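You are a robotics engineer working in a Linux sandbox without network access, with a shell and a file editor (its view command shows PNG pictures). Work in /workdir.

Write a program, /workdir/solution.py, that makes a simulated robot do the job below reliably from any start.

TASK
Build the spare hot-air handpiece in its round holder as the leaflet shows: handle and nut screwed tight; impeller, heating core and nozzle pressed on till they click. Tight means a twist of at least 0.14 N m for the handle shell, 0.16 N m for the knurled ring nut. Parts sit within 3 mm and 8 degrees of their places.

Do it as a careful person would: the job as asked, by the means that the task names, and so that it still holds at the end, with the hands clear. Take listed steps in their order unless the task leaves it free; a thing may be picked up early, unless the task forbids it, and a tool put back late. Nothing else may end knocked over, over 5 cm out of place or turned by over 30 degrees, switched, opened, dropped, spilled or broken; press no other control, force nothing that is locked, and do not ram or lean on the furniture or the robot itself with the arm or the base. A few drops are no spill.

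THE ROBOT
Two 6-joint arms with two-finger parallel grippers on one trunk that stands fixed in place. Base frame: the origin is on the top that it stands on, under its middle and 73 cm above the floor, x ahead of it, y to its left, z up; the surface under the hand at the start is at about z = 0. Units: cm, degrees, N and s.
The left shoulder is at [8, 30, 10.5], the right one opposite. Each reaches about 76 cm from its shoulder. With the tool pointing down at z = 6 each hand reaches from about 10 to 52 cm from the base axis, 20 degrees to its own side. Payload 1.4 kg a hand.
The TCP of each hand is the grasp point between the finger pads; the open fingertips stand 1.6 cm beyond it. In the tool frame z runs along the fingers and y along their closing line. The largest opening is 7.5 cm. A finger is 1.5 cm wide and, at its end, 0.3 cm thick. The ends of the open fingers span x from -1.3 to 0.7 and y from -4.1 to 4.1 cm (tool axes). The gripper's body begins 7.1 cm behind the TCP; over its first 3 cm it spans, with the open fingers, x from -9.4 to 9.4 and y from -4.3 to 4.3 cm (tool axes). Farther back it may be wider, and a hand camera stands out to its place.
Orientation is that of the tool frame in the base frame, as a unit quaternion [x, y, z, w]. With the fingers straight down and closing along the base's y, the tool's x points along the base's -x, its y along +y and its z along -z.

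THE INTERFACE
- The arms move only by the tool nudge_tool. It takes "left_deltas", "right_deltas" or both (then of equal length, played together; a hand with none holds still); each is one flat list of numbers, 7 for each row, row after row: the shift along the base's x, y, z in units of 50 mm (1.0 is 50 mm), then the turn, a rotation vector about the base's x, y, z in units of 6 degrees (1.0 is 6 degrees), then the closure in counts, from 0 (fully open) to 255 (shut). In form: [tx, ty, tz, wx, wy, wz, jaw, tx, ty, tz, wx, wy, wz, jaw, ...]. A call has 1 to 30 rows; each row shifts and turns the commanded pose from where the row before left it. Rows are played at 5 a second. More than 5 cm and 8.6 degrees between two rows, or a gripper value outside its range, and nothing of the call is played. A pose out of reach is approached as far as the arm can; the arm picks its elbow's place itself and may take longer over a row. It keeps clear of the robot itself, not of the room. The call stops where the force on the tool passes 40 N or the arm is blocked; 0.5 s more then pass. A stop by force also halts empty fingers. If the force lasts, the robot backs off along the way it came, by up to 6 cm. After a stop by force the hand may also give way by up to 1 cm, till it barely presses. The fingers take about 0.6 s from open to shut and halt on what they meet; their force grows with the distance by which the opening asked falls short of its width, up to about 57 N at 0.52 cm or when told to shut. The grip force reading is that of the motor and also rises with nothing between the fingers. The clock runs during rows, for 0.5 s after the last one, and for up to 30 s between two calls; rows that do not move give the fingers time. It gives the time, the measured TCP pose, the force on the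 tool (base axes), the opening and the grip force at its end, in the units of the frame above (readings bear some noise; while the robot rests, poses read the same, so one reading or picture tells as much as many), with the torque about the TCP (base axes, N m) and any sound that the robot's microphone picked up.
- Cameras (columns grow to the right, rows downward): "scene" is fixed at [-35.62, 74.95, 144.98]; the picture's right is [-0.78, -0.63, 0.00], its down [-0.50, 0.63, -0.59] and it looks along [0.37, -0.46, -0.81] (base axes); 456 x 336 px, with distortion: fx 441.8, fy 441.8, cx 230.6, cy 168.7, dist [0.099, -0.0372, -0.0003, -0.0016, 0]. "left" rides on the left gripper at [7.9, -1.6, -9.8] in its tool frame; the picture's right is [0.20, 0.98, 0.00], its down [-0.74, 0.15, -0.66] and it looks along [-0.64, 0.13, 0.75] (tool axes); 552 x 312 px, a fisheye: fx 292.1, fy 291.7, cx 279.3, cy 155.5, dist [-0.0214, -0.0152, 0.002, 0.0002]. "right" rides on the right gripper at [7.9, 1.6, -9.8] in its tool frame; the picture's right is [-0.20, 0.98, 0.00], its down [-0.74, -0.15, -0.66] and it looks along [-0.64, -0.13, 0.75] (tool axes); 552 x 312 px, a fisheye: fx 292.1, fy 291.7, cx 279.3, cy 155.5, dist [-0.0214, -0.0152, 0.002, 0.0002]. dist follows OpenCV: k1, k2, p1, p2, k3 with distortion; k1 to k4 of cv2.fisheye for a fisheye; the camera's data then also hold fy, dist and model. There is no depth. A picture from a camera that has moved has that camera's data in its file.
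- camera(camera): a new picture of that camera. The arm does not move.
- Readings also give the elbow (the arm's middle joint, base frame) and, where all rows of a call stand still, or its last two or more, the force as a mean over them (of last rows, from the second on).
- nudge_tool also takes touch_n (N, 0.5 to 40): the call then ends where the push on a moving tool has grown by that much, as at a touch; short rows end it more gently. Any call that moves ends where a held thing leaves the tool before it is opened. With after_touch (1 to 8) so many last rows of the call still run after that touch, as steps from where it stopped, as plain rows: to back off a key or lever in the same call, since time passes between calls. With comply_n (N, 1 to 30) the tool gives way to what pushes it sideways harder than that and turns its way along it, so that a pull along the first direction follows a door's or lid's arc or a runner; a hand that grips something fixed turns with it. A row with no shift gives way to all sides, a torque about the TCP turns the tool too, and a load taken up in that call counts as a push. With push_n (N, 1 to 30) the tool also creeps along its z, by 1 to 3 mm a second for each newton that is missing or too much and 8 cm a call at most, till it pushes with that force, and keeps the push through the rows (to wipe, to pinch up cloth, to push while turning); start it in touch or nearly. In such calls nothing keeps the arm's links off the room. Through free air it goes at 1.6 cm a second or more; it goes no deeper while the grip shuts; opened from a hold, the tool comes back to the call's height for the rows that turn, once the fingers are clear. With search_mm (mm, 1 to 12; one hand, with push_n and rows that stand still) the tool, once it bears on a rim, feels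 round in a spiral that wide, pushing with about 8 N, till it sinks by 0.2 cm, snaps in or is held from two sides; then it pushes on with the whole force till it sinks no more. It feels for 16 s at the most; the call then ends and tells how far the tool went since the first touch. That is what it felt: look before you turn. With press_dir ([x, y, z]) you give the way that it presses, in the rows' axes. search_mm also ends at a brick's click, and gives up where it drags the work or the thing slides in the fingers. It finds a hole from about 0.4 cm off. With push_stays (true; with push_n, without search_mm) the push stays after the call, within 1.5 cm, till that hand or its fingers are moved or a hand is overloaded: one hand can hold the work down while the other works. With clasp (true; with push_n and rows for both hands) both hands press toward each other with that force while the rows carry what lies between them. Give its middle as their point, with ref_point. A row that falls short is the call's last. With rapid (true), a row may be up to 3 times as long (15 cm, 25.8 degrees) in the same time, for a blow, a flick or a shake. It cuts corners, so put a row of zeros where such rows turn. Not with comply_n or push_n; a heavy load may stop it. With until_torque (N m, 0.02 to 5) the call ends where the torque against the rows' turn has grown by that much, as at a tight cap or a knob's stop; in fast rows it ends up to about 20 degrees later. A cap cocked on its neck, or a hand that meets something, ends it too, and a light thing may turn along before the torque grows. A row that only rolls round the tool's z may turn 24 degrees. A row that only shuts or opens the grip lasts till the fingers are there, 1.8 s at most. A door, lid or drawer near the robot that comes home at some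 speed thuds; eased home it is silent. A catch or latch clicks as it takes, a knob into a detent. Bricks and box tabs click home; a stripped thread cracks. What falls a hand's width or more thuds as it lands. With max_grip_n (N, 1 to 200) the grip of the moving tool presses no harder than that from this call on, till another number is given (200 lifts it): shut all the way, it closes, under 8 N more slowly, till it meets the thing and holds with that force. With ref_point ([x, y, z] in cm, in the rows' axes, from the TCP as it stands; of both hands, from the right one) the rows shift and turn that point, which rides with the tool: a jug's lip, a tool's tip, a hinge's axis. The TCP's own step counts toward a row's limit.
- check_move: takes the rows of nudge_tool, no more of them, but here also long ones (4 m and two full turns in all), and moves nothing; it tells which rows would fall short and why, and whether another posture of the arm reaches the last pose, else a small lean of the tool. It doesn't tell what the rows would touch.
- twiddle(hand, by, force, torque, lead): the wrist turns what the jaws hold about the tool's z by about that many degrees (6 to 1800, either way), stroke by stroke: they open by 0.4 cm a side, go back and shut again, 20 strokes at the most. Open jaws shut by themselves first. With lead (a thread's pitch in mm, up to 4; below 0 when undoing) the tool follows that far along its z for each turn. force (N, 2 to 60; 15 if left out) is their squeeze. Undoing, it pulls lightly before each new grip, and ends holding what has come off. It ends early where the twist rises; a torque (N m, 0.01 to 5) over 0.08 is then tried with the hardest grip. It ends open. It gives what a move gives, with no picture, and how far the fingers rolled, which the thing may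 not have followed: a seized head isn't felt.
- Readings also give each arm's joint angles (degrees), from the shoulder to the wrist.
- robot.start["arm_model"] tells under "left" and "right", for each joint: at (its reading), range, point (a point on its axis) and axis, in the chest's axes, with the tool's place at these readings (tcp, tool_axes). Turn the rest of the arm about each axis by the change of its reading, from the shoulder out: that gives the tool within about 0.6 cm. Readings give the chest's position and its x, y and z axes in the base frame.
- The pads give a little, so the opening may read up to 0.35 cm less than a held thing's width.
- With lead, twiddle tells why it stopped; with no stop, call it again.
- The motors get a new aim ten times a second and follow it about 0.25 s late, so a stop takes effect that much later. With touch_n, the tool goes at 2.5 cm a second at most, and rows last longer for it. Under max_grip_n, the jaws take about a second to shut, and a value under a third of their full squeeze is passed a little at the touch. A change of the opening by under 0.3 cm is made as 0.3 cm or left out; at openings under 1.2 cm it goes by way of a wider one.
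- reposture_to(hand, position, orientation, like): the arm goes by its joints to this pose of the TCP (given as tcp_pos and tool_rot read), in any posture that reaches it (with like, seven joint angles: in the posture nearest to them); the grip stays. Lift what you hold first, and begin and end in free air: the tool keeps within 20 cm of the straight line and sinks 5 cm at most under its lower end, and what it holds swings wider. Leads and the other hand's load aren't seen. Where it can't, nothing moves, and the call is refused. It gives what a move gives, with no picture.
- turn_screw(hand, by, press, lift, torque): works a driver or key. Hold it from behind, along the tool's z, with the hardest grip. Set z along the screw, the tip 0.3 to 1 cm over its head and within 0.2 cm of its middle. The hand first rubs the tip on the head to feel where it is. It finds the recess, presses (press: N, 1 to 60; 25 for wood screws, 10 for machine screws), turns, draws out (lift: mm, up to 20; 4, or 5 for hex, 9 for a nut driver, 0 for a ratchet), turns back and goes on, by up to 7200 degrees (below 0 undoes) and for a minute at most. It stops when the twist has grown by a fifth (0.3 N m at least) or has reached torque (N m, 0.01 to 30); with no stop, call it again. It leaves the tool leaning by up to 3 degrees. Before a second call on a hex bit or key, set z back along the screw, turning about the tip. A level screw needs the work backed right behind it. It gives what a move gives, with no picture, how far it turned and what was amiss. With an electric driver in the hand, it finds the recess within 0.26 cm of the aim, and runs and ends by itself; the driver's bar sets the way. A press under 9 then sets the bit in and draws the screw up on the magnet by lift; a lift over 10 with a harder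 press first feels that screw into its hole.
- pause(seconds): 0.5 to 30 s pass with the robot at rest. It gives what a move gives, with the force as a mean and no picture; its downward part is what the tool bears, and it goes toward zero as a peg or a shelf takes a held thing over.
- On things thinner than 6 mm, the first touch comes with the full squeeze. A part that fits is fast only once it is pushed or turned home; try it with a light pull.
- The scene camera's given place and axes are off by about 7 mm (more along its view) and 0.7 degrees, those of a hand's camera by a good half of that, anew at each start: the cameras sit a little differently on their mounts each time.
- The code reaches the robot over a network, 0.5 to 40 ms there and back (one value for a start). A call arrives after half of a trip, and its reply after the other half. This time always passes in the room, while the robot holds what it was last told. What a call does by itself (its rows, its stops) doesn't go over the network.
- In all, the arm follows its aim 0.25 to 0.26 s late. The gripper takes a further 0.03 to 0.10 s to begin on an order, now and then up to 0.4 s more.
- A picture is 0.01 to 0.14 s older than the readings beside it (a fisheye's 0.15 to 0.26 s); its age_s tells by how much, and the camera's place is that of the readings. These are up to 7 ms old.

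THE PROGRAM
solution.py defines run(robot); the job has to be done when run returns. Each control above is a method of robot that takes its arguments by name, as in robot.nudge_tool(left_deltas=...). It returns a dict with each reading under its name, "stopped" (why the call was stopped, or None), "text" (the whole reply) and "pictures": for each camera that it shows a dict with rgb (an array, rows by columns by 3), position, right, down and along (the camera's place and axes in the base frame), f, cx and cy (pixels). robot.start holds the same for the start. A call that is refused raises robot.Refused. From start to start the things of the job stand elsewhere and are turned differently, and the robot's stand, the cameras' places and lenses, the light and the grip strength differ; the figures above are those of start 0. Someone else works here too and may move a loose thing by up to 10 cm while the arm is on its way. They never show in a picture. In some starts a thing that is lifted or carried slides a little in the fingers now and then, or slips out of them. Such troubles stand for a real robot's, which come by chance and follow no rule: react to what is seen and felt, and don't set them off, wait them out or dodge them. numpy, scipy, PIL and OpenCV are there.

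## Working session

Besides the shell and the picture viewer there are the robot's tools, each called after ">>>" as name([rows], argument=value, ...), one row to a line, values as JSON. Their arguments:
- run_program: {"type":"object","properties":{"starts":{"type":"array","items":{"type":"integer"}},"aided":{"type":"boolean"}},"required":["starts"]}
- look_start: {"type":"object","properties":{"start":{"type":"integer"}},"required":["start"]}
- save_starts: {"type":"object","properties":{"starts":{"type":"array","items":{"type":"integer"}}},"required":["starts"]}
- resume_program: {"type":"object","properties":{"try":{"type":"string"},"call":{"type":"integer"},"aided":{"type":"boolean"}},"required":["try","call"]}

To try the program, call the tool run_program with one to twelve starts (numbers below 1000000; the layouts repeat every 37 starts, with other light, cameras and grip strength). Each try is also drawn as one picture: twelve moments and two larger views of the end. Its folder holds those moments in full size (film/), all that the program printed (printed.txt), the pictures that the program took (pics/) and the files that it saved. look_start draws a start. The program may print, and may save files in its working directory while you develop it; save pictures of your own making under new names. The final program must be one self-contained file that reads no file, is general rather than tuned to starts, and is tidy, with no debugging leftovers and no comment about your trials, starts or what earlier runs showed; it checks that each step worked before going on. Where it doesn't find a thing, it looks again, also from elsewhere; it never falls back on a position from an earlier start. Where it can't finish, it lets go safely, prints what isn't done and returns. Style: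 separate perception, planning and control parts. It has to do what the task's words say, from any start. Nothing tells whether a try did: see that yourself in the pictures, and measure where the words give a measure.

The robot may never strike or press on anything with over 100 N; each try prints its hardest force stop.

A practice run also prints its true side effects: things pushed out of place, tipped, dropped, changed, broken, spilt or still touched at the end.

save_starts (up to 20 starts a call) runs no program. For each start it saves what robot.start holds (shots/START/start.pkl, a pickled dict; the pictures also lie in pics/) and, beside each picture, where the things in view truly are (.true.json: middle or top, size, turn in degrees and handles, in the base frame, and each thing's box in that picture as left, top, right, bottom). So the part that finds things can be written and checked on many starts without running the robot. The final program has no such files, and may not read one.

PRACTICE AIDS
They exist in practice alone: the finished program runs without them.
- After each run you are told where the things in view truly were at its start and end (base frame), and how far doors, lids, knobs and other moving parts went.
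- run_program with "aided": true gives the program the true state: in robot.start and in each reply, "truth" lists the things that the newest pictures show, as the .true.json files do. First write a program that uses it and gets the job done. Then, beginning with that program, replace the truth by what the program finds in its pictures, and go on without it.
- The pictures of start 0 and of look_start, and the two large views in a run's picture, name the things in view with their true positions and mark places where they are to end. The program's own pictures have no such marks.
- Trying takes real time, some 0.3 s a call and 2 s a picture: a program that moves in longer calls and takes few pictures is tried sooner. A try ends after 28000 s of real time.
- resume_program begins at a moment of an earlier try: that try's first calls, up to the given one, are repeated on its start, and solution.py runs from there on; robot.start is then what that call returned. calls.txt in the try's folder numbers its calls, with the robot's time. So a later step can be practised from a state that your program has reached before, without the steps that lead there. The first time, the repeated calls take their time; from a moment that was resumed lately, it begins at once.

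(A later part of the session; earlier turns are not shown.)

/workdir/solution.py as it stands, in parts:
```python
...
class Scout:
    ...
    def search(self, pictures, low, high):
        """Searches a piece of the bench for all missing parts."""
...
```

>>> run_program(starts=[258,259,260,261,262,263,264,265,266,267,268,269], aided=false)

```text
start 258: the program ran to its end; ended at 1434 s after 947 calls; force stops 0; side effects: none; picture: runs/056_start258/film.png
truly, at the start (base frame, cm): blower drum middle [24.5, 25.6, 2.0], turned -23.0 degrees; blower motor middle [25.3, 46.5, 2.6], turned 60.0 degrees; yellow damper ring middle [42.3, 34.2, 1.4], turned -79.0 degrees; blue grip sleeve middle [13.6, 51.9, 2.5], turned -20.0 degrees; red trim ring middle [49.3, 64.1, 0.6], turned 139.0 degrees; mica sleeve middle [20.2, 53.8, 2.5], turned -57.0 degrees; steel barrel middle [22.1, 12.3, 3.7], turned -72.0 degrees; orange insulating ring middle [25.5, 3.6, 0.4], turned -151.0 degrees; perforated heat guard middle [32.9, 10.0, 1.6], turned -94.0 degrees; white impeller middle [22.2, 65.8, 0.7], turned -59.0 degrees; handle shell middle [43.1, 54.7, 2.3], turned 173.0 degrees; ceramic heating core middle [28.8, 57.3, 0.9], turned 24.0 degrees; knurled ring nut middle [35.3, 45.7, 1.4], turned -51.0 degrees; brass nozzle middle [47.0, 23.8, 1.1], turned 41.0 degrees; leaflet middle [50.1, -17.2, 13.3], turned -89.0 degrees; orange back cover middle [19.5, -27.5, 3.4], turned -90.0 degrees
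truly, at the end (base frame, cm): blower drum middle [32.0, 34.0, 2.8], turned -92.0 degrees; blue grip sleeve middle [33.1, 34.0, 10.9], turned -95.0 degrees; red trim ring middle [33.0, 33.9, 14.0], turned 123.0 degrees; steel barrel middle [33.1, 34.0, 19.7], turned -28.0 degrees; perforated heat guard middle [33.1, 34.0, 19.3], turned -52.0 degrees; handle shell middle [33.1, 34.0, 10.4], turned -46.0 degrees; knurled ring nut middle [33.1, 34.0, 16.3], turned -47.0 degrees; brass nozzle middle [33.1, 34.0, 24.1], turned -150.0 degrees; orange back cover middle [19.5, -27.5, 3.4], turned -90.0 degrees; green round cell middle [24.2, -49.6, 3.7], turned -90.0 degrees; green round cell middle [19.8, -49.6, 3.7], turned -90.0 degrees; wooden cell block middle [22.0, -54.0, 0.8], turned -90.0 degrees; white rest block middle [23.0, -17.5, 0.7], turned -90.0 degrees; green round cell middle [19.8, -58.4, 3.7], turned -90.0 degrees; leaflet middle [50.1, -17.2, 13.3], turned -89.0 degrees; yellow cell spacer middle [6.5, -48.0, 1.1], turned -90.0 degrees
Trying again, as a part is not where it was.
Trying again, as a part is not where it was.

start 259: the program ran to its end; ended at 1343 s after 935 calls; force stops 0; side effects: none; picture: runs/056_start259/film.png
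truly, at the start (base frame, cm): blower drum middle [13.0, 15.9, 2.0], turned 21.0 degrees; blower motor middle [29.8, 1.2, 2.6], turned -61.0 degrees; yellow damper ring middle [24.5, 24.3, 1.4], turned -28.0 degrees; blue grip sleeve middle [21.4, 15.4, 2.5], turned -143.0 degrees; red trim ring middle [36.3, 26.1, 0.6], turned -143.0 degrees; mica sleeve middle [19.6, -37.4, 2.5], turned -176.0 degrees; steel barrel middle [20.9, -7.7, 3.7], turned 54.0 degrees; orange insulating ring middle [25.5, -13.9, 0.4], turned -173.0 degrees; perforated heat guard middle [44.6, -15.0, 1.6], turned -43.0 degrees; white impeller middle [40.2, 18.6, 0.7], turned 34.0 degrees; handle shell middle [40.7, -2.6, 2.3], turned -96.0 degrees; ceramic heating core middle [20.0, -1.5, 0.9], turned 19.0 degrees; knurled ring nut middle [36.8, -19.7, 1.4], turned -105.0 degrees; scrap tray middle [26.5, -46.5, 0.9], turned -90.0 degrees; leaflet middle [49.4, -57.0, 13.3], turned -90.0 degrees; leaflet middle [60.1, -2.4, 13.3], turned -85.0 degrees
truly, at the end (base frame, cm): blower drum middle [32.0, -6.0, 2.8], turned -92.0 degrees; blue grip sleeve middle [33.1, -6.1, 10.9], turned -173.0 degrees; red trim ring middle [33.0, -6.0, 14.0], turned 173.0 degrees; steel barrel middle [33.1, -6.0, 19.7], turned 71.0 degrees; perforated heat guard middle [33.1, -6.0, 19.3], turned -13.0 degrees; handle shell middle [33.1, -6.0, 10.4], turned 118.0 degrees; knurled ring nut middle [33.1, -6.0, 16.3], turned -71.0 degrees; brass nozzle middle [33.2, -6.0, 24.1], turned 7.0 degrees; scrap tray middle [26.5, -46.5, 0.9], turned -90.0 degrees; new blue charging board middle [23.0, -57.5, 1.8], turned -90.0 degrees; white rest block middle [23.0, -57.5, 0.7], turned -90.0 degrees; leaflet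 middle [49.4, -57.0, 13.3], turned -90.0 degrees; orange back cover middle [19.5, -67.5, 3.4], turned -90.0 degrees

start 260: the program ran to its end; ended at 1340 s after 950 calls; force stops 0; side effects: none; picture: runs/056_start260/film.png
truly, at the start (base frame, cm): blower drum middle [22.8, -4.5, 2.0], turned -167.0 degrees; blower motor middle [20.3, 18.9, 2.6], turned 133.0 degrees; yellow damper ring middle [35.9, 35.8, 1.4], turned -161.0 degrees; blue grip sleeve middle [39.1, 26.5, 2.5], turned 19.0 degrees; red trim ring middle [46.1, 10.6, 0.6], turned -169.0 degrees; mica sleeve middle [28.7, 11.5, 2.5], turned 84.0 degrees; steel barrel middle [34.4, -15.0, 3.7], turned -25.0 degrees; orange insulating ring middle [34.9, -7.2, 0.4], turned -152.0 degrees; perforated heat guard middle [12.8, -12.2, 1.6], turned 102.0 degrees; white impeller middle [40.9, -7.0, 0.7], turned -80.0 degrees; handle shell middle [20.6, 8.2, 2.3], turned -29.0 degrees; ceramic heating core middle [40.9, 13.0, 0.9], turned 89.0 degrees; knurled ring nut middle [42.1, -16.1, 1.4], turned 54.0 degrees; brass nozzle middle [20.9, -18.0, 1.1], turned 23.0 degrees; scrap tray middle [26.5, -36.5, 0.9], turned -90.0 degrees; leaflet middle [49.4, -47.0, 13.3], turned -90.0 degrees
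truly, at the end (base frame, cm): blower drum middle [32.0, 4.0, 2.8], turned -92.0 degrees; blue grip sleeve middle [33.0, 3.9, 10.9], turned -25.0 degrees; red trim ring middle [33.1, 3.9, 14.0], turned 176.0 degrees; steel barrel middle [33.1, 3.9, 19.7], turned -11.0 degrees; perforated heat guard middle [33.1, 3.9, 19.3], turned 147.0 degrees; handle shell middle [33.0, 4.0, 10.4], turned 42.0 degrees; knurled ring nut middle [33.0, 4.0, 16.3], turned 89.0 degrees; brass nozzle middle [33.1, 3.9, 24.1], turned -100.0 degrees; scrap tray middle [26.5, -36.5, 0.9], turned -90.0 degrees; new blue charging board middle [23.0, -47.5, 1.8], turned -90.0 degrees; white rest block middle [23.0, -47.5, 0.7], turned -90.0 degrees; orange back cover middle [19.5, -57.5, 3.4], turned -90.0 degrees; leaflet middle [49.4, -47.0, 13.3], turned -90.0 degrees
Trying again, as the nozzle has shifted.

start 261: the program ran to its end; ended at 1383 s after 919 calls; force stops 0; side effects: none; picture: runs/056_start261/film.png
truly, at the start (base frame, cm): blower drum middle [45.0, 26.5, 2.0], turned 13.0 degrees; blower motor middle [42.3, 35.3, 2.6], turned 116.0 degrees; yellow damper ring middle [34.3, 44.8, 1.4], turned -46.0 degrees; blue grip sleeve middle [41.2, 56.2, 2.5], turned -21.0 degrees; red trim ring middle [13.1, 49.0, 0.6], turned 153.0 degrees; mica sleeve middle [21.0, 18.6, 2.5], turned 5.0 degrees; steel barrel middle [7.7, 12.2, 3.7], turned -74.0 degrees; orange insulating ring middle [20.4, 23.6, 0.4], turned 160.0 degrees; perforated heat guard middle [15.4, 9.4, 1.6], turned -160.0 degrees; white impeller middle [36.7, 32.6, 0.7], turned -72.0 degrees; handle shell middle [24.6, 47.1, 2.3], turned 89.0 degrees; ceramic heating core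 middle [29.5, 35.7, 0.9], turned -27.0 degrees; knurled ring nut middle [28.2, -3.1, 1.4], turned -15.0 degrees; brass nozzle middle [36.9, 11.5, 1.1], turned -160.0 degrees; leaflet middle [49.4, -27.0, 13.3], turned -90.0 degrees; new blue charging board middle [23.0, -27.5, 1.8], turned -90.0 degrees
truly, at the end (base frame, cm): blower drum middle [32.0, 24.0, 2.8], turned -92.0 degrees; blue grip sleeve middle [33.1, 23.9, 10.9], turned -65.0 degrees; red trim ring middle [33.0, 23.9, 14.0], turned 49.0 degrees; steel barrel middle [33.1, 23.9, 19.7], turned -49.0 degrees; perforated heat guard middle [33.0, 23.9, 19.3], turned -145.0 degrees; handle shell middle [33.0, 24.0, 10.4], turned -2.0 degrees; knurled ring nut middle [33.0, 24.0, 16.3], turned 49.0 degrees; brass nozzle middle [33.1, 23.9, 24.1], turned -163.0 degrees; orange back cover middle [19.5, -37.5, 3.4], turned -90.0 degrees; new blue charging board middle [23.0, -27.5, 1.8], turned -90.0 degrees; white rest block middle [23.0, -27.5, 0.7], turned -90.0 degrees; leaflet middle [49.4, -27.0, 13.3], turned -90.0 degrees; scrap tray middle [26.5, -16.5, 0.9], turned -90.0 degrees; green round cell middle [24.2, -59.6, 3.7], turned -90.0 degrees; green round cell middle [19.8, -59.6, 3.7], turned -90.0 degrees; wooden cell block middle [22.0, -64.0, 0.8], turned -90.0 degrees
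Trying again, as a part is not where it was.

start 262: the program ran to its end; ended at 1473 s after 980 calls; force stops 0; side effects: none; picture: runs/056_start262/film.png
truly, at the start (base frame, cm): blower drum middle [32.8, 39.2, 2.0], turned 34.0 degrees; blower motor middle [31.3, 23.6, 2.6], turned -134.0 degrees; yellow damper ring middle [24.1, 12.4, 1.4], turned 128.0 degrees; blue grip sleeve middle [40.5, 20.4, 2.5], turned 6.0 degrees; red trim ring middle [16.0, 28.4, 0.6], turned 155.0 degrees; mica sleeve middle [23.4, -17.3, 2.5], turned -113.0 degrees; steel barrel middle [23.8, -0.8, 3.7], turned -62.0 degrees; orange insulating ring middle [35.6, -4.6, 0.4], turned 98.0 degrees; perforated heat guard middle [22.4, 21.1, 1.6], turned -135.0 degrees; white impeller middle [38.5, 48.4, 0.7], turned 85.0 degrees; handle shell middle [17.8, 38.9, 2.3], turned -152.0 degrees; ceramic heating core middle [34.5, 1.9, 0.9], turned 1.0 degrees; knurled ring nut middle [38.3, 6.7, 1.4], turned -84.0 degrees; brass nozzle middle [13.6, -7.4, 1.1], turned 123.0 degrees; leaflet middle [49.4, -37.0, 13.3], turned -90.0 degrees; scrap tray middle [26.5, -26.5, 0.9], turned -90.0 degrees
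truly, at the end (base frame, cm): blower drum middle [32.0, 14.0, 2.8], turned -92.0 degrees; blue grip sleeve middle [33.0, 13.9, 10.9], turned 7.0 degrees; red trim ring middle [33.0, 13.9, 14.0], turned -144.0 degrees; steel barrel middle [33.0, 13.9, 19.7], turned -32.0 degrees; perforated heat guard middle [33.0, 13.9, 19.3], turned 180.0 degrees; handle shell middle [33.0, 13.9, 10.4], turned -100.0 degrees; knurled ring nut middle [33.0, 13.9, 16.3], turned -138.0 degrees; brass nozzle middle [33.0, 13.9, 24.1], turned -120.0 degrees; new blue charging board middle [23.0, -37.5, 1.8], turned -90.0 degrees; white rest block middle [23.0, -37.5, 0.7], turned -90.0 degrees; orange back cover middle [19.5, -47.5, 3.4], turned -90.0 degrees; scrap tray middle [26.5, -26.5, 0.9], turned -90.0 degrees; leaflet middle [49.4, -37.0, 13.3], turned -90.0 degrees; green round cell middle [24.2, -69.6, 3.7], turned -90.0 degrees; leaflet middle [59.7, 21.8, 13.3], turned -85.0 degrees; green round cell middle [19.8, -69.6, 3.7], turned -90.0 degrees
Trying again, as the handle has shifted.
Trying again, as the right hand's fingers met something.

start 263: the program ran to its end; ended at 1407 s after 909 calls; force stops 0; side effects: none; picture: runs/056_start263/film.png
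truly, at the start (base frame, cm): blower drum middle [14.3, 51.2, 2.0], turned 18.0 degrees; blower motor middle [27.1, 48.3, 2.6], turned -64.0 degrees; yellow damper ring middle [25.2, 61.1, 1.4], turned 21.0 degrees; blue grip sleeve middle [16.3, 60.6, 2.5], turned 62.0 degrees; red trim ring middle [16.3, 40.0, 0.6], turned -54.0 degrees; mica sleeve middle [15.5, 21.5, 2.5], turned -162.0 degrees; steel barrel middle [29.9, 20.3, 3.7], turned 112.0 degrees; orange insulating ring middle [12.5, 4.2, 0.4], turned 148.0 degrees; perforated heat guard middle [23.3, 35.4, 1.6], turned 95.0 degrees; white impeller middle [41.0, 62.8, 0.7], turned 84.0 degrees; handle shell middle [42.4, 44.1, 6.6], turned -104.0 degrees; ceramic heating core middle [24.6, 27.9, 0.9], turned -133.0 degrees; knurled ring nut middle [43.0, 35.4, 1.4], turned 121.0 degrees; brass nozzle middle [29.6, 8.8, 1.1], turned -96.0 degrees; leaflet middle [49.6, -17.1, 13.3], turned -89.0 degrees; orange back cover middle [19.5, -27.5, 3.4], turned -90.0 degrees
truly, at the end (base frame, cm): blower drum middle [32.0, 34.0, 2.8], turned -92.0 degrees; blue grip sleeve middle [33.0, 33.9, 10.9], turned 6.0 degrees; red trim ring middle [33.0, 33.9, 14.0], turned 87.0 degrees; steel barrel middle [33.1, 33.9, 19.7], turned 127.0 degrees; perforated heat guard middle [33.1, 33.9, 19.3], turned 138.0 degrees; handle shell middle [33.0, 33.9, 10.4], turned 58.0 degrees; knurled ring nut middle [33.0, 33.9, 16.3], turned 50.0 degrees; brass nozzle middle [33.1, 33.9, 24.1], turned -180.0 degrees; orange back cover middle [19.5, -27.5, 3.4], turned -90.0 degrees; green round cell middle [24.2, -49.6, 3.7], turned -90.0 degrees; green round cell middle [19.8, -49.6, 3.7], turned -90.0 degrees; new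 blue charging board middle [23.0, -17.5, 1.8], turned -90.0 degrees; wooden cell block middle [22.0, -54.0, 0.8], turned -90.0 degrees; white rest block middle [23.0, -17.5, 0.7], turned -90.0 degrees; green round cell middle [19.8, -58.4, 3.7], turned -90.0 degrees; yellow cell spacer middle [6.5, -48.0, 1.1], turned -90.0 degrees
Trying again, as the left hand's fingers met something.

start 264: the program ran to its end; ended at 1359 s after 950 calls; force stops 0; side effects: none; picture: runs/056_start264/film.png
truly, at the start (base frame, cm): blower drum middle [58.9, 30.3, 2.0], turned 138.0 degrees; blower motor middle [23.6, 34.4, 2.6], turned 151.0 degrees; yellow damper ring middle [21.2, -1.2, 1.4], turned 39.0 degrees; blue grip sleeve middle [43.0, 28.6, 2.5], turned 50.0 degrees; red trim ring middle [31.6, -9.7, 0.6], turned -94.0 degrees; mica sleeve middle [41.8, -11.1, 2.5], turned -69.0 degrees; steel barrel middle [20.4, -25.4, 3.7], turned 91.0 degrees; orange insulating ring middle [34.7, -15.9, 0.4], turned -127.0 degrees; perforated heat guard middle [19.6, 14.4, 1.6], turned -166.0 degrees; white impeller middle [42.3, 8.3, 0.7], turned -28.0 degrees; handle shell middle [28.0, 21.2, 2.3], turned -86.0 degrees; ceramic heating core middle [24.2, -18.9, 0.9], turned -168.0 degrees; knurled ring nut middle [23.9, -10.0, 1.4], turned 152.0 degrees; brass nozzle middle [35.4, -24.1, 1.1], turned -5.0 degrees; scrap tray middle [26.5, -36.5, 0.9], turned -90.0 degrees; leaflet middle [49.4, -47.0, 13.3], turned -90.0 degrees
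truly, at the end (base frame, cm): blower drum middle [32.0, 4.0, 2.8], turned -92.0 degrees; blue grip sleeve middle [33.1, 4.0, 10.9], turned 6.0 degrees; red trim ring middle [33.1, 3.9, 14.0], turned -77.0 degrees; steel barrel middle [33.0, 4.0, 19.7], turned 122.0 degrees; perforated heat guard middle [33.0, 4.0, 19.3], turned 165.0 degrees; handle shell middle [33.0, 4.0, 10.4], turned -46.0 degrees; knurled ring nut middle [33.0, 4.0, 16.3], turned 178.0 degrees; brass nozzle middle [33.0, 4.0, 24.1], turned 17.0 degrees; scrap tray middle [26.5, -36.5, 0.9], turned -90.0 degrees; new blue charging board middle [23.0, -47.5, 1.8], turned -90.0 degrees; white rest block middle [23.0, -47.5, 0.7], turned -90.0 degrees; orange back cover middle [19.5, -57.5, 3.4], turned -90.0 degrees; leaflet middle [49.4, -47.0, 13.3], turned -90.0 degrees
Trying again, as a part is not where it was.

start 265: the program ran to its end; ended at 1358 s after 968 calls; force stops 0; side effects: none; picture: runs/056_start265/film.png
truly, at the start (base frame, cm): blower drum middle [28.5, 23.6, 2.0], turned -171.0 degrees; blower motor middle [41.8, 24.2, 2.6], turned 117.0 degrees; yellow damper ring middle [8.6, 12.7, 1.4], turned -179.0 degrees; blue grip sleeve middle [19.6, 7.8, 2.5], turned 173.0 degrees; red trim ring middle [29.2, -14.5, 0.6], turned -4.0 degrees; mica sleeve middle [39.8, -6.8, 2.5], turned -132.0 degrees; steel barrel middle [20.1, -14.9, 3.7], turned -73.0 degrees; orange insulating ring middle [37.3, 17.1, 0.4], turned -175.0 degrees; perforated heat guard middle [27.1, -2.5, 1.6], turned 161.0 degrees; white impeller middle [20.4, -5.9, 0.7], turned -104.0 degrees; handle shell middle [35.4, 39.7, 2.3], turned 113.0 degrees; ceramic heating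 core middle [25.8, 15.6, 0.9], turned 153.0 degrees; knurled ring nut middle [41.0, 5.2, 1.4], turned 135.0 degrees; brass nozzle middle [33.5, -2.4, 1.4], turned 110.0 degrees; scrap tray middle [26.5, -36.5, 0.9], turned -90.0 degrees; leaflet middle [49.4, -47.0, 13.3], turned -90.0 degrees
truly, at the end (base frame, cm): blower drum middle [32.0, 4.0, 2.8], turned -92.0 degrees; blue grip sleeve middle [33.0, 3.9, 10.9], turned 172.0 degrees; red trim ring middle [33.0, 3.9, 14.0], turned 10.0 degrees; steel barrel middle [33.1, 3.9, 19.7], turned -29.0 degrees; perforated heat guard middle [33.1, 3.9, 19.3], turned 162.0 degrees; handle shell middle [33.0, 3.9, 10.4], turned -32.0 degrees; knurled ring nut middle [33.0, 3.9, 16.3], turned 168.0 degrees; brass nozzle middle [33.1, 3.9, 24.1], turned 91.0 degrees; scrap tray middle [26.5, -36.5, 0.9], turned -90.0 degrees; new blue charging board middle [23.0, -47.5, 1.8], turned -90.0 degrees; white rest block middle [23.0, -47.5, 0.7], turned -90.0 degrees; orange back cover middle [19.5, -57.5, 3.4], turned -90.0 degrees; leaflet middle [49.4, -47.0, 13.3], turned -90.0 degrees; leaflet middle [57.5, 11.8, 13.3], turned -95.0 degrees

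start 266: the program ran to its end; ended at 1554 s after 1042 calls; force stops 0; side effects: none; picture: runs/056_start266/film.png
truly, at the start (base frame, cm): blower drum middle [56.3, 55.0, 2.0], turned -126.0 degrees; blower motor middle [15.2, 49.5, 2.6], turned -162.0 degrees; yellow damper ring middle [18.6, 63.3, 1.4], turned 72.0 degrees; blue grip sleeve middle [26.4, 39.4, 2.5], turned -43.0 degrees; red trim ring middle [33.8, 35.1, 0.6], turned -84.0 degrees; mica sleeve middle [13.4, 28.0, 2.5], turned -1.0 degrees; steel barrel middle [6.3, 9.0, 3.7], turned 102.0 degrees; orange insulating ring middle [38.6, -1.8, 0.4], turned -70.0 degrees; perforated heat guard middle [29.7, 2.0, 1.6], turned 37.0 degrees; white impeller middle [35.1, 58.6, 0.7], turned -118.0 degrees; handle shell middle [29.5, 49.9, 2.3], turned -142.0 degrees; ceramic heating core middle [10.6, 0.8, 0.9], turned -140.0 degrees; knurled ring nut middle [26.2, 14.8, 1.4], turned 179.0 degrees; brass nozzle middle [22.6, 29.6, 1.1], turned 22.0 degrees; leaflet middle [49.4, -27.0, 13.3], turned -90.0 degrees; new blue charging board middle [23.0, -27.5, 1.8], turned -90.0 degrees
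truly, at the end (base frame, cm): blower drum middle [32.0, 24.0, 2.8], turned -92.0 degrees; blue grip sleeve middle [33.0, 23.9, 10.9], turned -117.0 degrees; red trim ring middle [33.0, 24.0, 14.0], turned -113.0 degrees; steel barrel middle [33.0, 24.0, 19.7], turned -140.0 degrees; perforated heat guard middle [33.0, 24.0, 19.3], turned 69.0 degrees; handle shell middle [33.0, 23.9, 10.4], turned 43.0 degrees; knurled ring nut middle [33.0, 23.9, 16.3], turned 159.0 degrees; brass nozzle middle [33.0, 24.0, 24.1], turned -152.0 degrees; orange back cover middle [19.5, -37.5, 3.4], turned -90.0 degrees; new blue charging board middle [23.0, -27.5, 1.8], turned -90.0 degrees; white rest block middle [23.0, -27.5, 0.7], turned -90.0 degrees; leaflet middle [49.4, -27.0, 13.3], turned -90.0 degrees; green round cell middle [24.2, -59.6, 3.7], turned -90.0 degrees; green round cell middle [19.8, -59.6, 3.7], turned -90.0 degrees; scrap tray middle [26.5, -16.5, 0.9], turned -90.0 degrees; wooden cell block middle [22.0, -64.0, 0.8], turned -90.0 degrees
Trying again, as a part is not where it was.

start 267: the program ran to its end; ended at 1398 s after 920 calls; force stops 0; side effects: none; picture: runs/056_start267/film.png
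truly, at the start (base frame, cm): blower drum middle [26.5, 40.0, 2.0], turned 129.0 degrees; blower motor middle [4.7, 42.7, 2.6], turned 17.0 degrees; yellow damper ring middle [15.0, 53.6, 1.4], turned -83.0 degrees; blue grip sleeve middle [32.7, 50.4, 2.5], turned 167.0 degrees; red trim ring middle [21.1, 27.3, 0.6], turned -137.0 degrees; mica sleeve middle [16.7, 8.4, 2.5], turned 84.0 degrees; steel barrel middle [23.9, 13.7, 3.7], turned -1.0 degrees; orange insulating ring middle [29.4, 15.1, 0.4], turned -12.0 degrees; perforated heat guard middle [42.0, 2.1, 1.6], turned -59.0 degrees; white impeller middle [43.1, 58.9, 0.7], turned 69.0 degrees; handle shell middle [42.1, 25.6, 2.6], turned -142.0 degrees; ceramic heating core middle [27.9, 8.5, 0.9], turned 17.0 degrees; knurled ring nut middle [6.5, 13.6, 1.4], turned 18.0 degrees; brass nozzle middle [27.5, 3.0, 1.1], turned -9.0 degrees; leaflet middle [49.4, -27.0, 13.3], turned -90.0 degrees; new blue charging board middle [23.0, -27.5, 1.8], turned -90.0 degrees
truly, at the end (base frame, cm): blower drum middle [32.0, 24.0, 2.8], turned -92.0 degrees; blue grip sleeve middle [33.1, 23.9, 10.9], turned 122.0 degrees; red trim ring middle [33.0, 23.9, 14.0], turned -77.0 degrees; steel barrel middle [33.0, 23.9, 19.7], turned 13.0 degrees; perforated heat guard middle [33.0, 23.9, 19.3], turned -30.0 degrees; handle shell middle [33.0, 23.9, 10.4], turned -77.0 degrees; knurled ring nut middle [33.0, 23.9, 16.3], turned 36.0 degrees; brass nozzle middle [33.0, 23.9, 24.1], turned 80.0 degrees; orange back cover middle [19.5, -37.5, 3.4], turned -90.0 degrees; new blue charging board middle [23.0, -27.5, 1.8], turned -90.0 degrees; white rest block middle [23.0, -27.5, 0.7], turned -90.0 degrees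; leaflet middle [49.4, -27.0, 13.3], turned -90.0 degrees; scrap tray middle [26.5, -16.5, 0.9], turned -90.0 degrees; green round cell middle [24.2, -59.6, 3.7], turned -90.0 degrees; green round cell middle [19.8, -59.6, 3.7], turned -90.0 degrees; wooden cell block middle [22.0, -64.0, 0.8], turned -90.0 degrees

start 268: the program ran to its end; ended at 1485 s after 1017 calls; force stops 0; side effects: none; picture: runs/056_start268/film.png
truly, at the start (base frame, cm): blower drum middle [11.6, -13.9, 2.0], turned 134.0 degrees; blower motor middle [46.0, 12.8, 2.6], turned -8.0 degrees; yellow damper ring middle [31.3, 38.4, 1.4], turned 100.0 degrees; blue grip sleeve middle [26.5, 26.2, 2.5], turned -150.0 degrees; red trim ring middle [42.9, 20.7, 0.6], turned -6.0 degrees; mica sleeve middle [10.9, 11.3, 2.5], turned -43.0 degrees; steel barrel middle [33.9, -15.0, 3.7], turned 131.0 degrees; orange insulating ring middle [31.3, 17.8, 0.4], turned 0.0 degrees; perforated heat guard middle [28.0, -26.7, 1.6], turned -171.0 degrees; white impeller middle [16.5, 9.2, 0.7], turned 52.0 degrees; handle shell middle [25.4, 0.5, 2.3], turned -82.0 degrees; ceramic heating core middle [36.7, -6.5, 0.9], turned 154.0 degrees; knurled ring nut middle [42.2, 0.9, 1.4], turned -94.0 degrees; brass nozzle middle [40.1, 10.0, 1.1], turned -18.0 degrees; scrap tray middle [26.5, -36.5, 0.9], turned -90.0 degrees; leaflet middle [49.4, -47.0, 13.3], turned -90.0 degrees
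truly, at the end (base frame, cm): blower drum middle [32.0, 4.0, 2.8], turned -92.0 degrees; blue grip sleeve middle [33.0, 4.0, 10.9], turned -178.0 degrees; red trim ring middle [33.0, 4.0, 14.0], turned -35.0 degrees; steel barrel middle [33.1, 4.0, 19.7], turned 148.0 degrees; perforated heat guard middle [33.1, 4.0, 19.3], turned -137.0 degrees; handle shell middle [33.0, 4.0, 10.4], turned -31.0 degrees; knurled ring nut middle [33.0, 4.0, 16.3], turned -101.0 degrees; brass nozzle middle [33.1, 4.0, 24.1], turned -179.0 degrees; scrap tray middle [26.5, -36.5, 0.9], turned -90.0 degrees; new blue charging board middle [23.0, -47.5, 1.8], turned -90.0 degrees; white rest block middle [23.0, -47.5, 0.7], turned -90.0 degrees; orange back cover middle [19.5, -57.5, 3.4], turned -90.0 degrees; leaflet middle [49.4, -47.0, 13.3], turned -90.0 degrees; leaflet middle [60.1, 9.7, 13.3], turned -88.0 degrees

start 269: the program ran to its end; ended at 1347 s after 958 calls; force stops 0; side effects: none; picture: runs/056_start269/film.png
truly, at the start (base frame, cm): blower drum middle [8.7, -14.2, 2.0], turned -152.0 degrees; blower motor middle [17.4, -0.9, 2.6], turned 134.0 degrees; yellow damper ring middle [19.4, 17.4, 1.4], turned 126.0 degrees; blue grip sleeve middle [34.8, 12.4, 2.5], turned 82.0 degrees; red trim ring middle [20.9, -9.5, 0.6], turned -16.0 degrees; mica sleeve middle [30.2, -12.9, 2.5], turned -18.0 degrees; steel barrel middle [43.6, -15.1, 3.7], turned 24.0 degrees; orange insulating ring middle [33.8, -24.1, 0.4], turned 101.0 degrees; perforated heat guard middle [28.3, -25.4, 1.6], turned -92.0 degrees; white impeller middle [32.6, 27.0, 0.7], turned 20.0 degrees; handle shell middle [49.4, 26.6, 2.3], turned 125.0 degrees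; ceramic heating core middle [40.2, -2.8, 0.9], turned -118.0 degrees; knurled ring nut middle [43.0, -26.0, 1.4], turned -173.0 degrees; brass nozzle middle [35.5, -30.1, 1.1], turned 61.0 degrees; scrap tray middle [26.5, -46.5, 0.9], turned -90.0 degrees; leaflet middle [49.4, -57.0, 13.3], turned -90.0 degrees
truly, at the end (base frame, cm): blower drum middle [32.0, -6.0, 2.8], turned -92.0 degrees; blue grip sleeve middle [33.1, -6.1, 10.9], turned 72.0 degrees; red trim ring middle [33.0, -6.1, 14.0], turned -31.0 degrees; steel barrel middle [33.0, -6.1, 19.7], turned 52.0 degrees; perforated heat guard middle [33.0, -6.1, 19.3], turned -92.0 degrees; handle shell middle [33.1, -6.0, 10.4], turned 27.0 degrees; knurled ring nut middle [33.1, -6.0, 16.3], turned -155.0 degrees; brass nozzle middle [33.0, -6.1, 24.1], turned -126.0 degrees; scrap tray middle [26.5, -46.5, 0.9], turned -90.0 degrees; new blue charging board middle [23.0, -57.5, 1.8], turned -90.0 degrees; white rest block middle [23.0, -57.5, 0.7], turned -90.0 degrees; leaflet middle [49.4, -57.0, 13.3], turned -90.0 degrees; orange back cover middle [19.5, -67.5, 3.4], turned -90.0 degrees; ribbed zoom ring middle [23.5, 74.0, 1.0], turned -90.0 degrees
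Trying again, as the nozzle has shifted.
```

```bash
cd /workdir && ls runs/056_start262/film | tr '\n' ' '; python - <<'EOF'
import cv2,glob,json,numpy as np
T=[]
for d in sorted(glob.glob('runs/056_start*')):
    f=sorted(x for x in glob.glob(d+'/film/*.png'))
    import re
    f=[x for x in f if re.search(r'\d',x.split('/')[-1])]
    im=cv2.imread(f[-1]); im=cv2.resize(im,(400,295)); cv2.putText(im,d[-3:]+' '+f[-1].split('/')[-1],(4,16),0,0.5,(0,255,255),1); T.append(im)
cv2.imwrite('/tmp/ends.png',np.vstack([np.hstack(T[i:i+3]) for i in range(0,12,3)]))
EOF
for k in 262 263; do echo; awk '{print $4}' runs/056_start$k/calls.txt | sort | uniq -c | tr '\n' ' '; grep -v "nudge_tool$\|camera$" runs/056_start$k/calls.txt | head -12; done; cmp solution.py /tmp/final_v4.py && echo final
```

```text
00_0s.png 01_41s.png 02_79s.png 03_177s.png 04_248s.png 05_344s.png 06_532s.png 07_730s.png 08_947s.png 09_1110s.png 10_1300s.png 11_1473s.png 
    156 camera     824 nudge_tool 
    147 camera     762 nudge_tool final
```

View /tmp/ends.png

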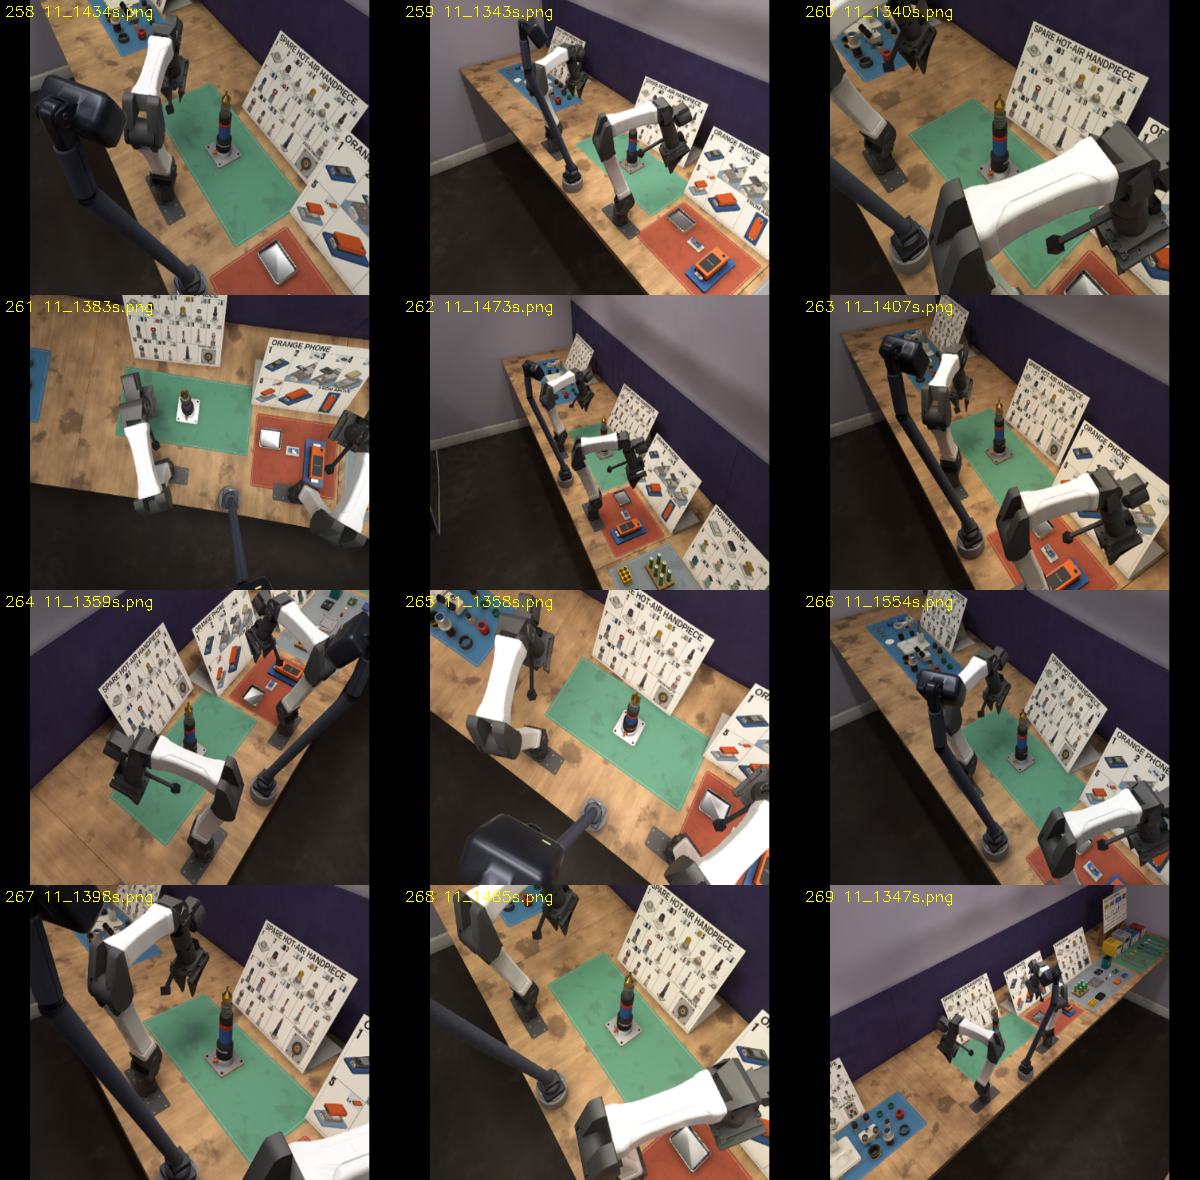

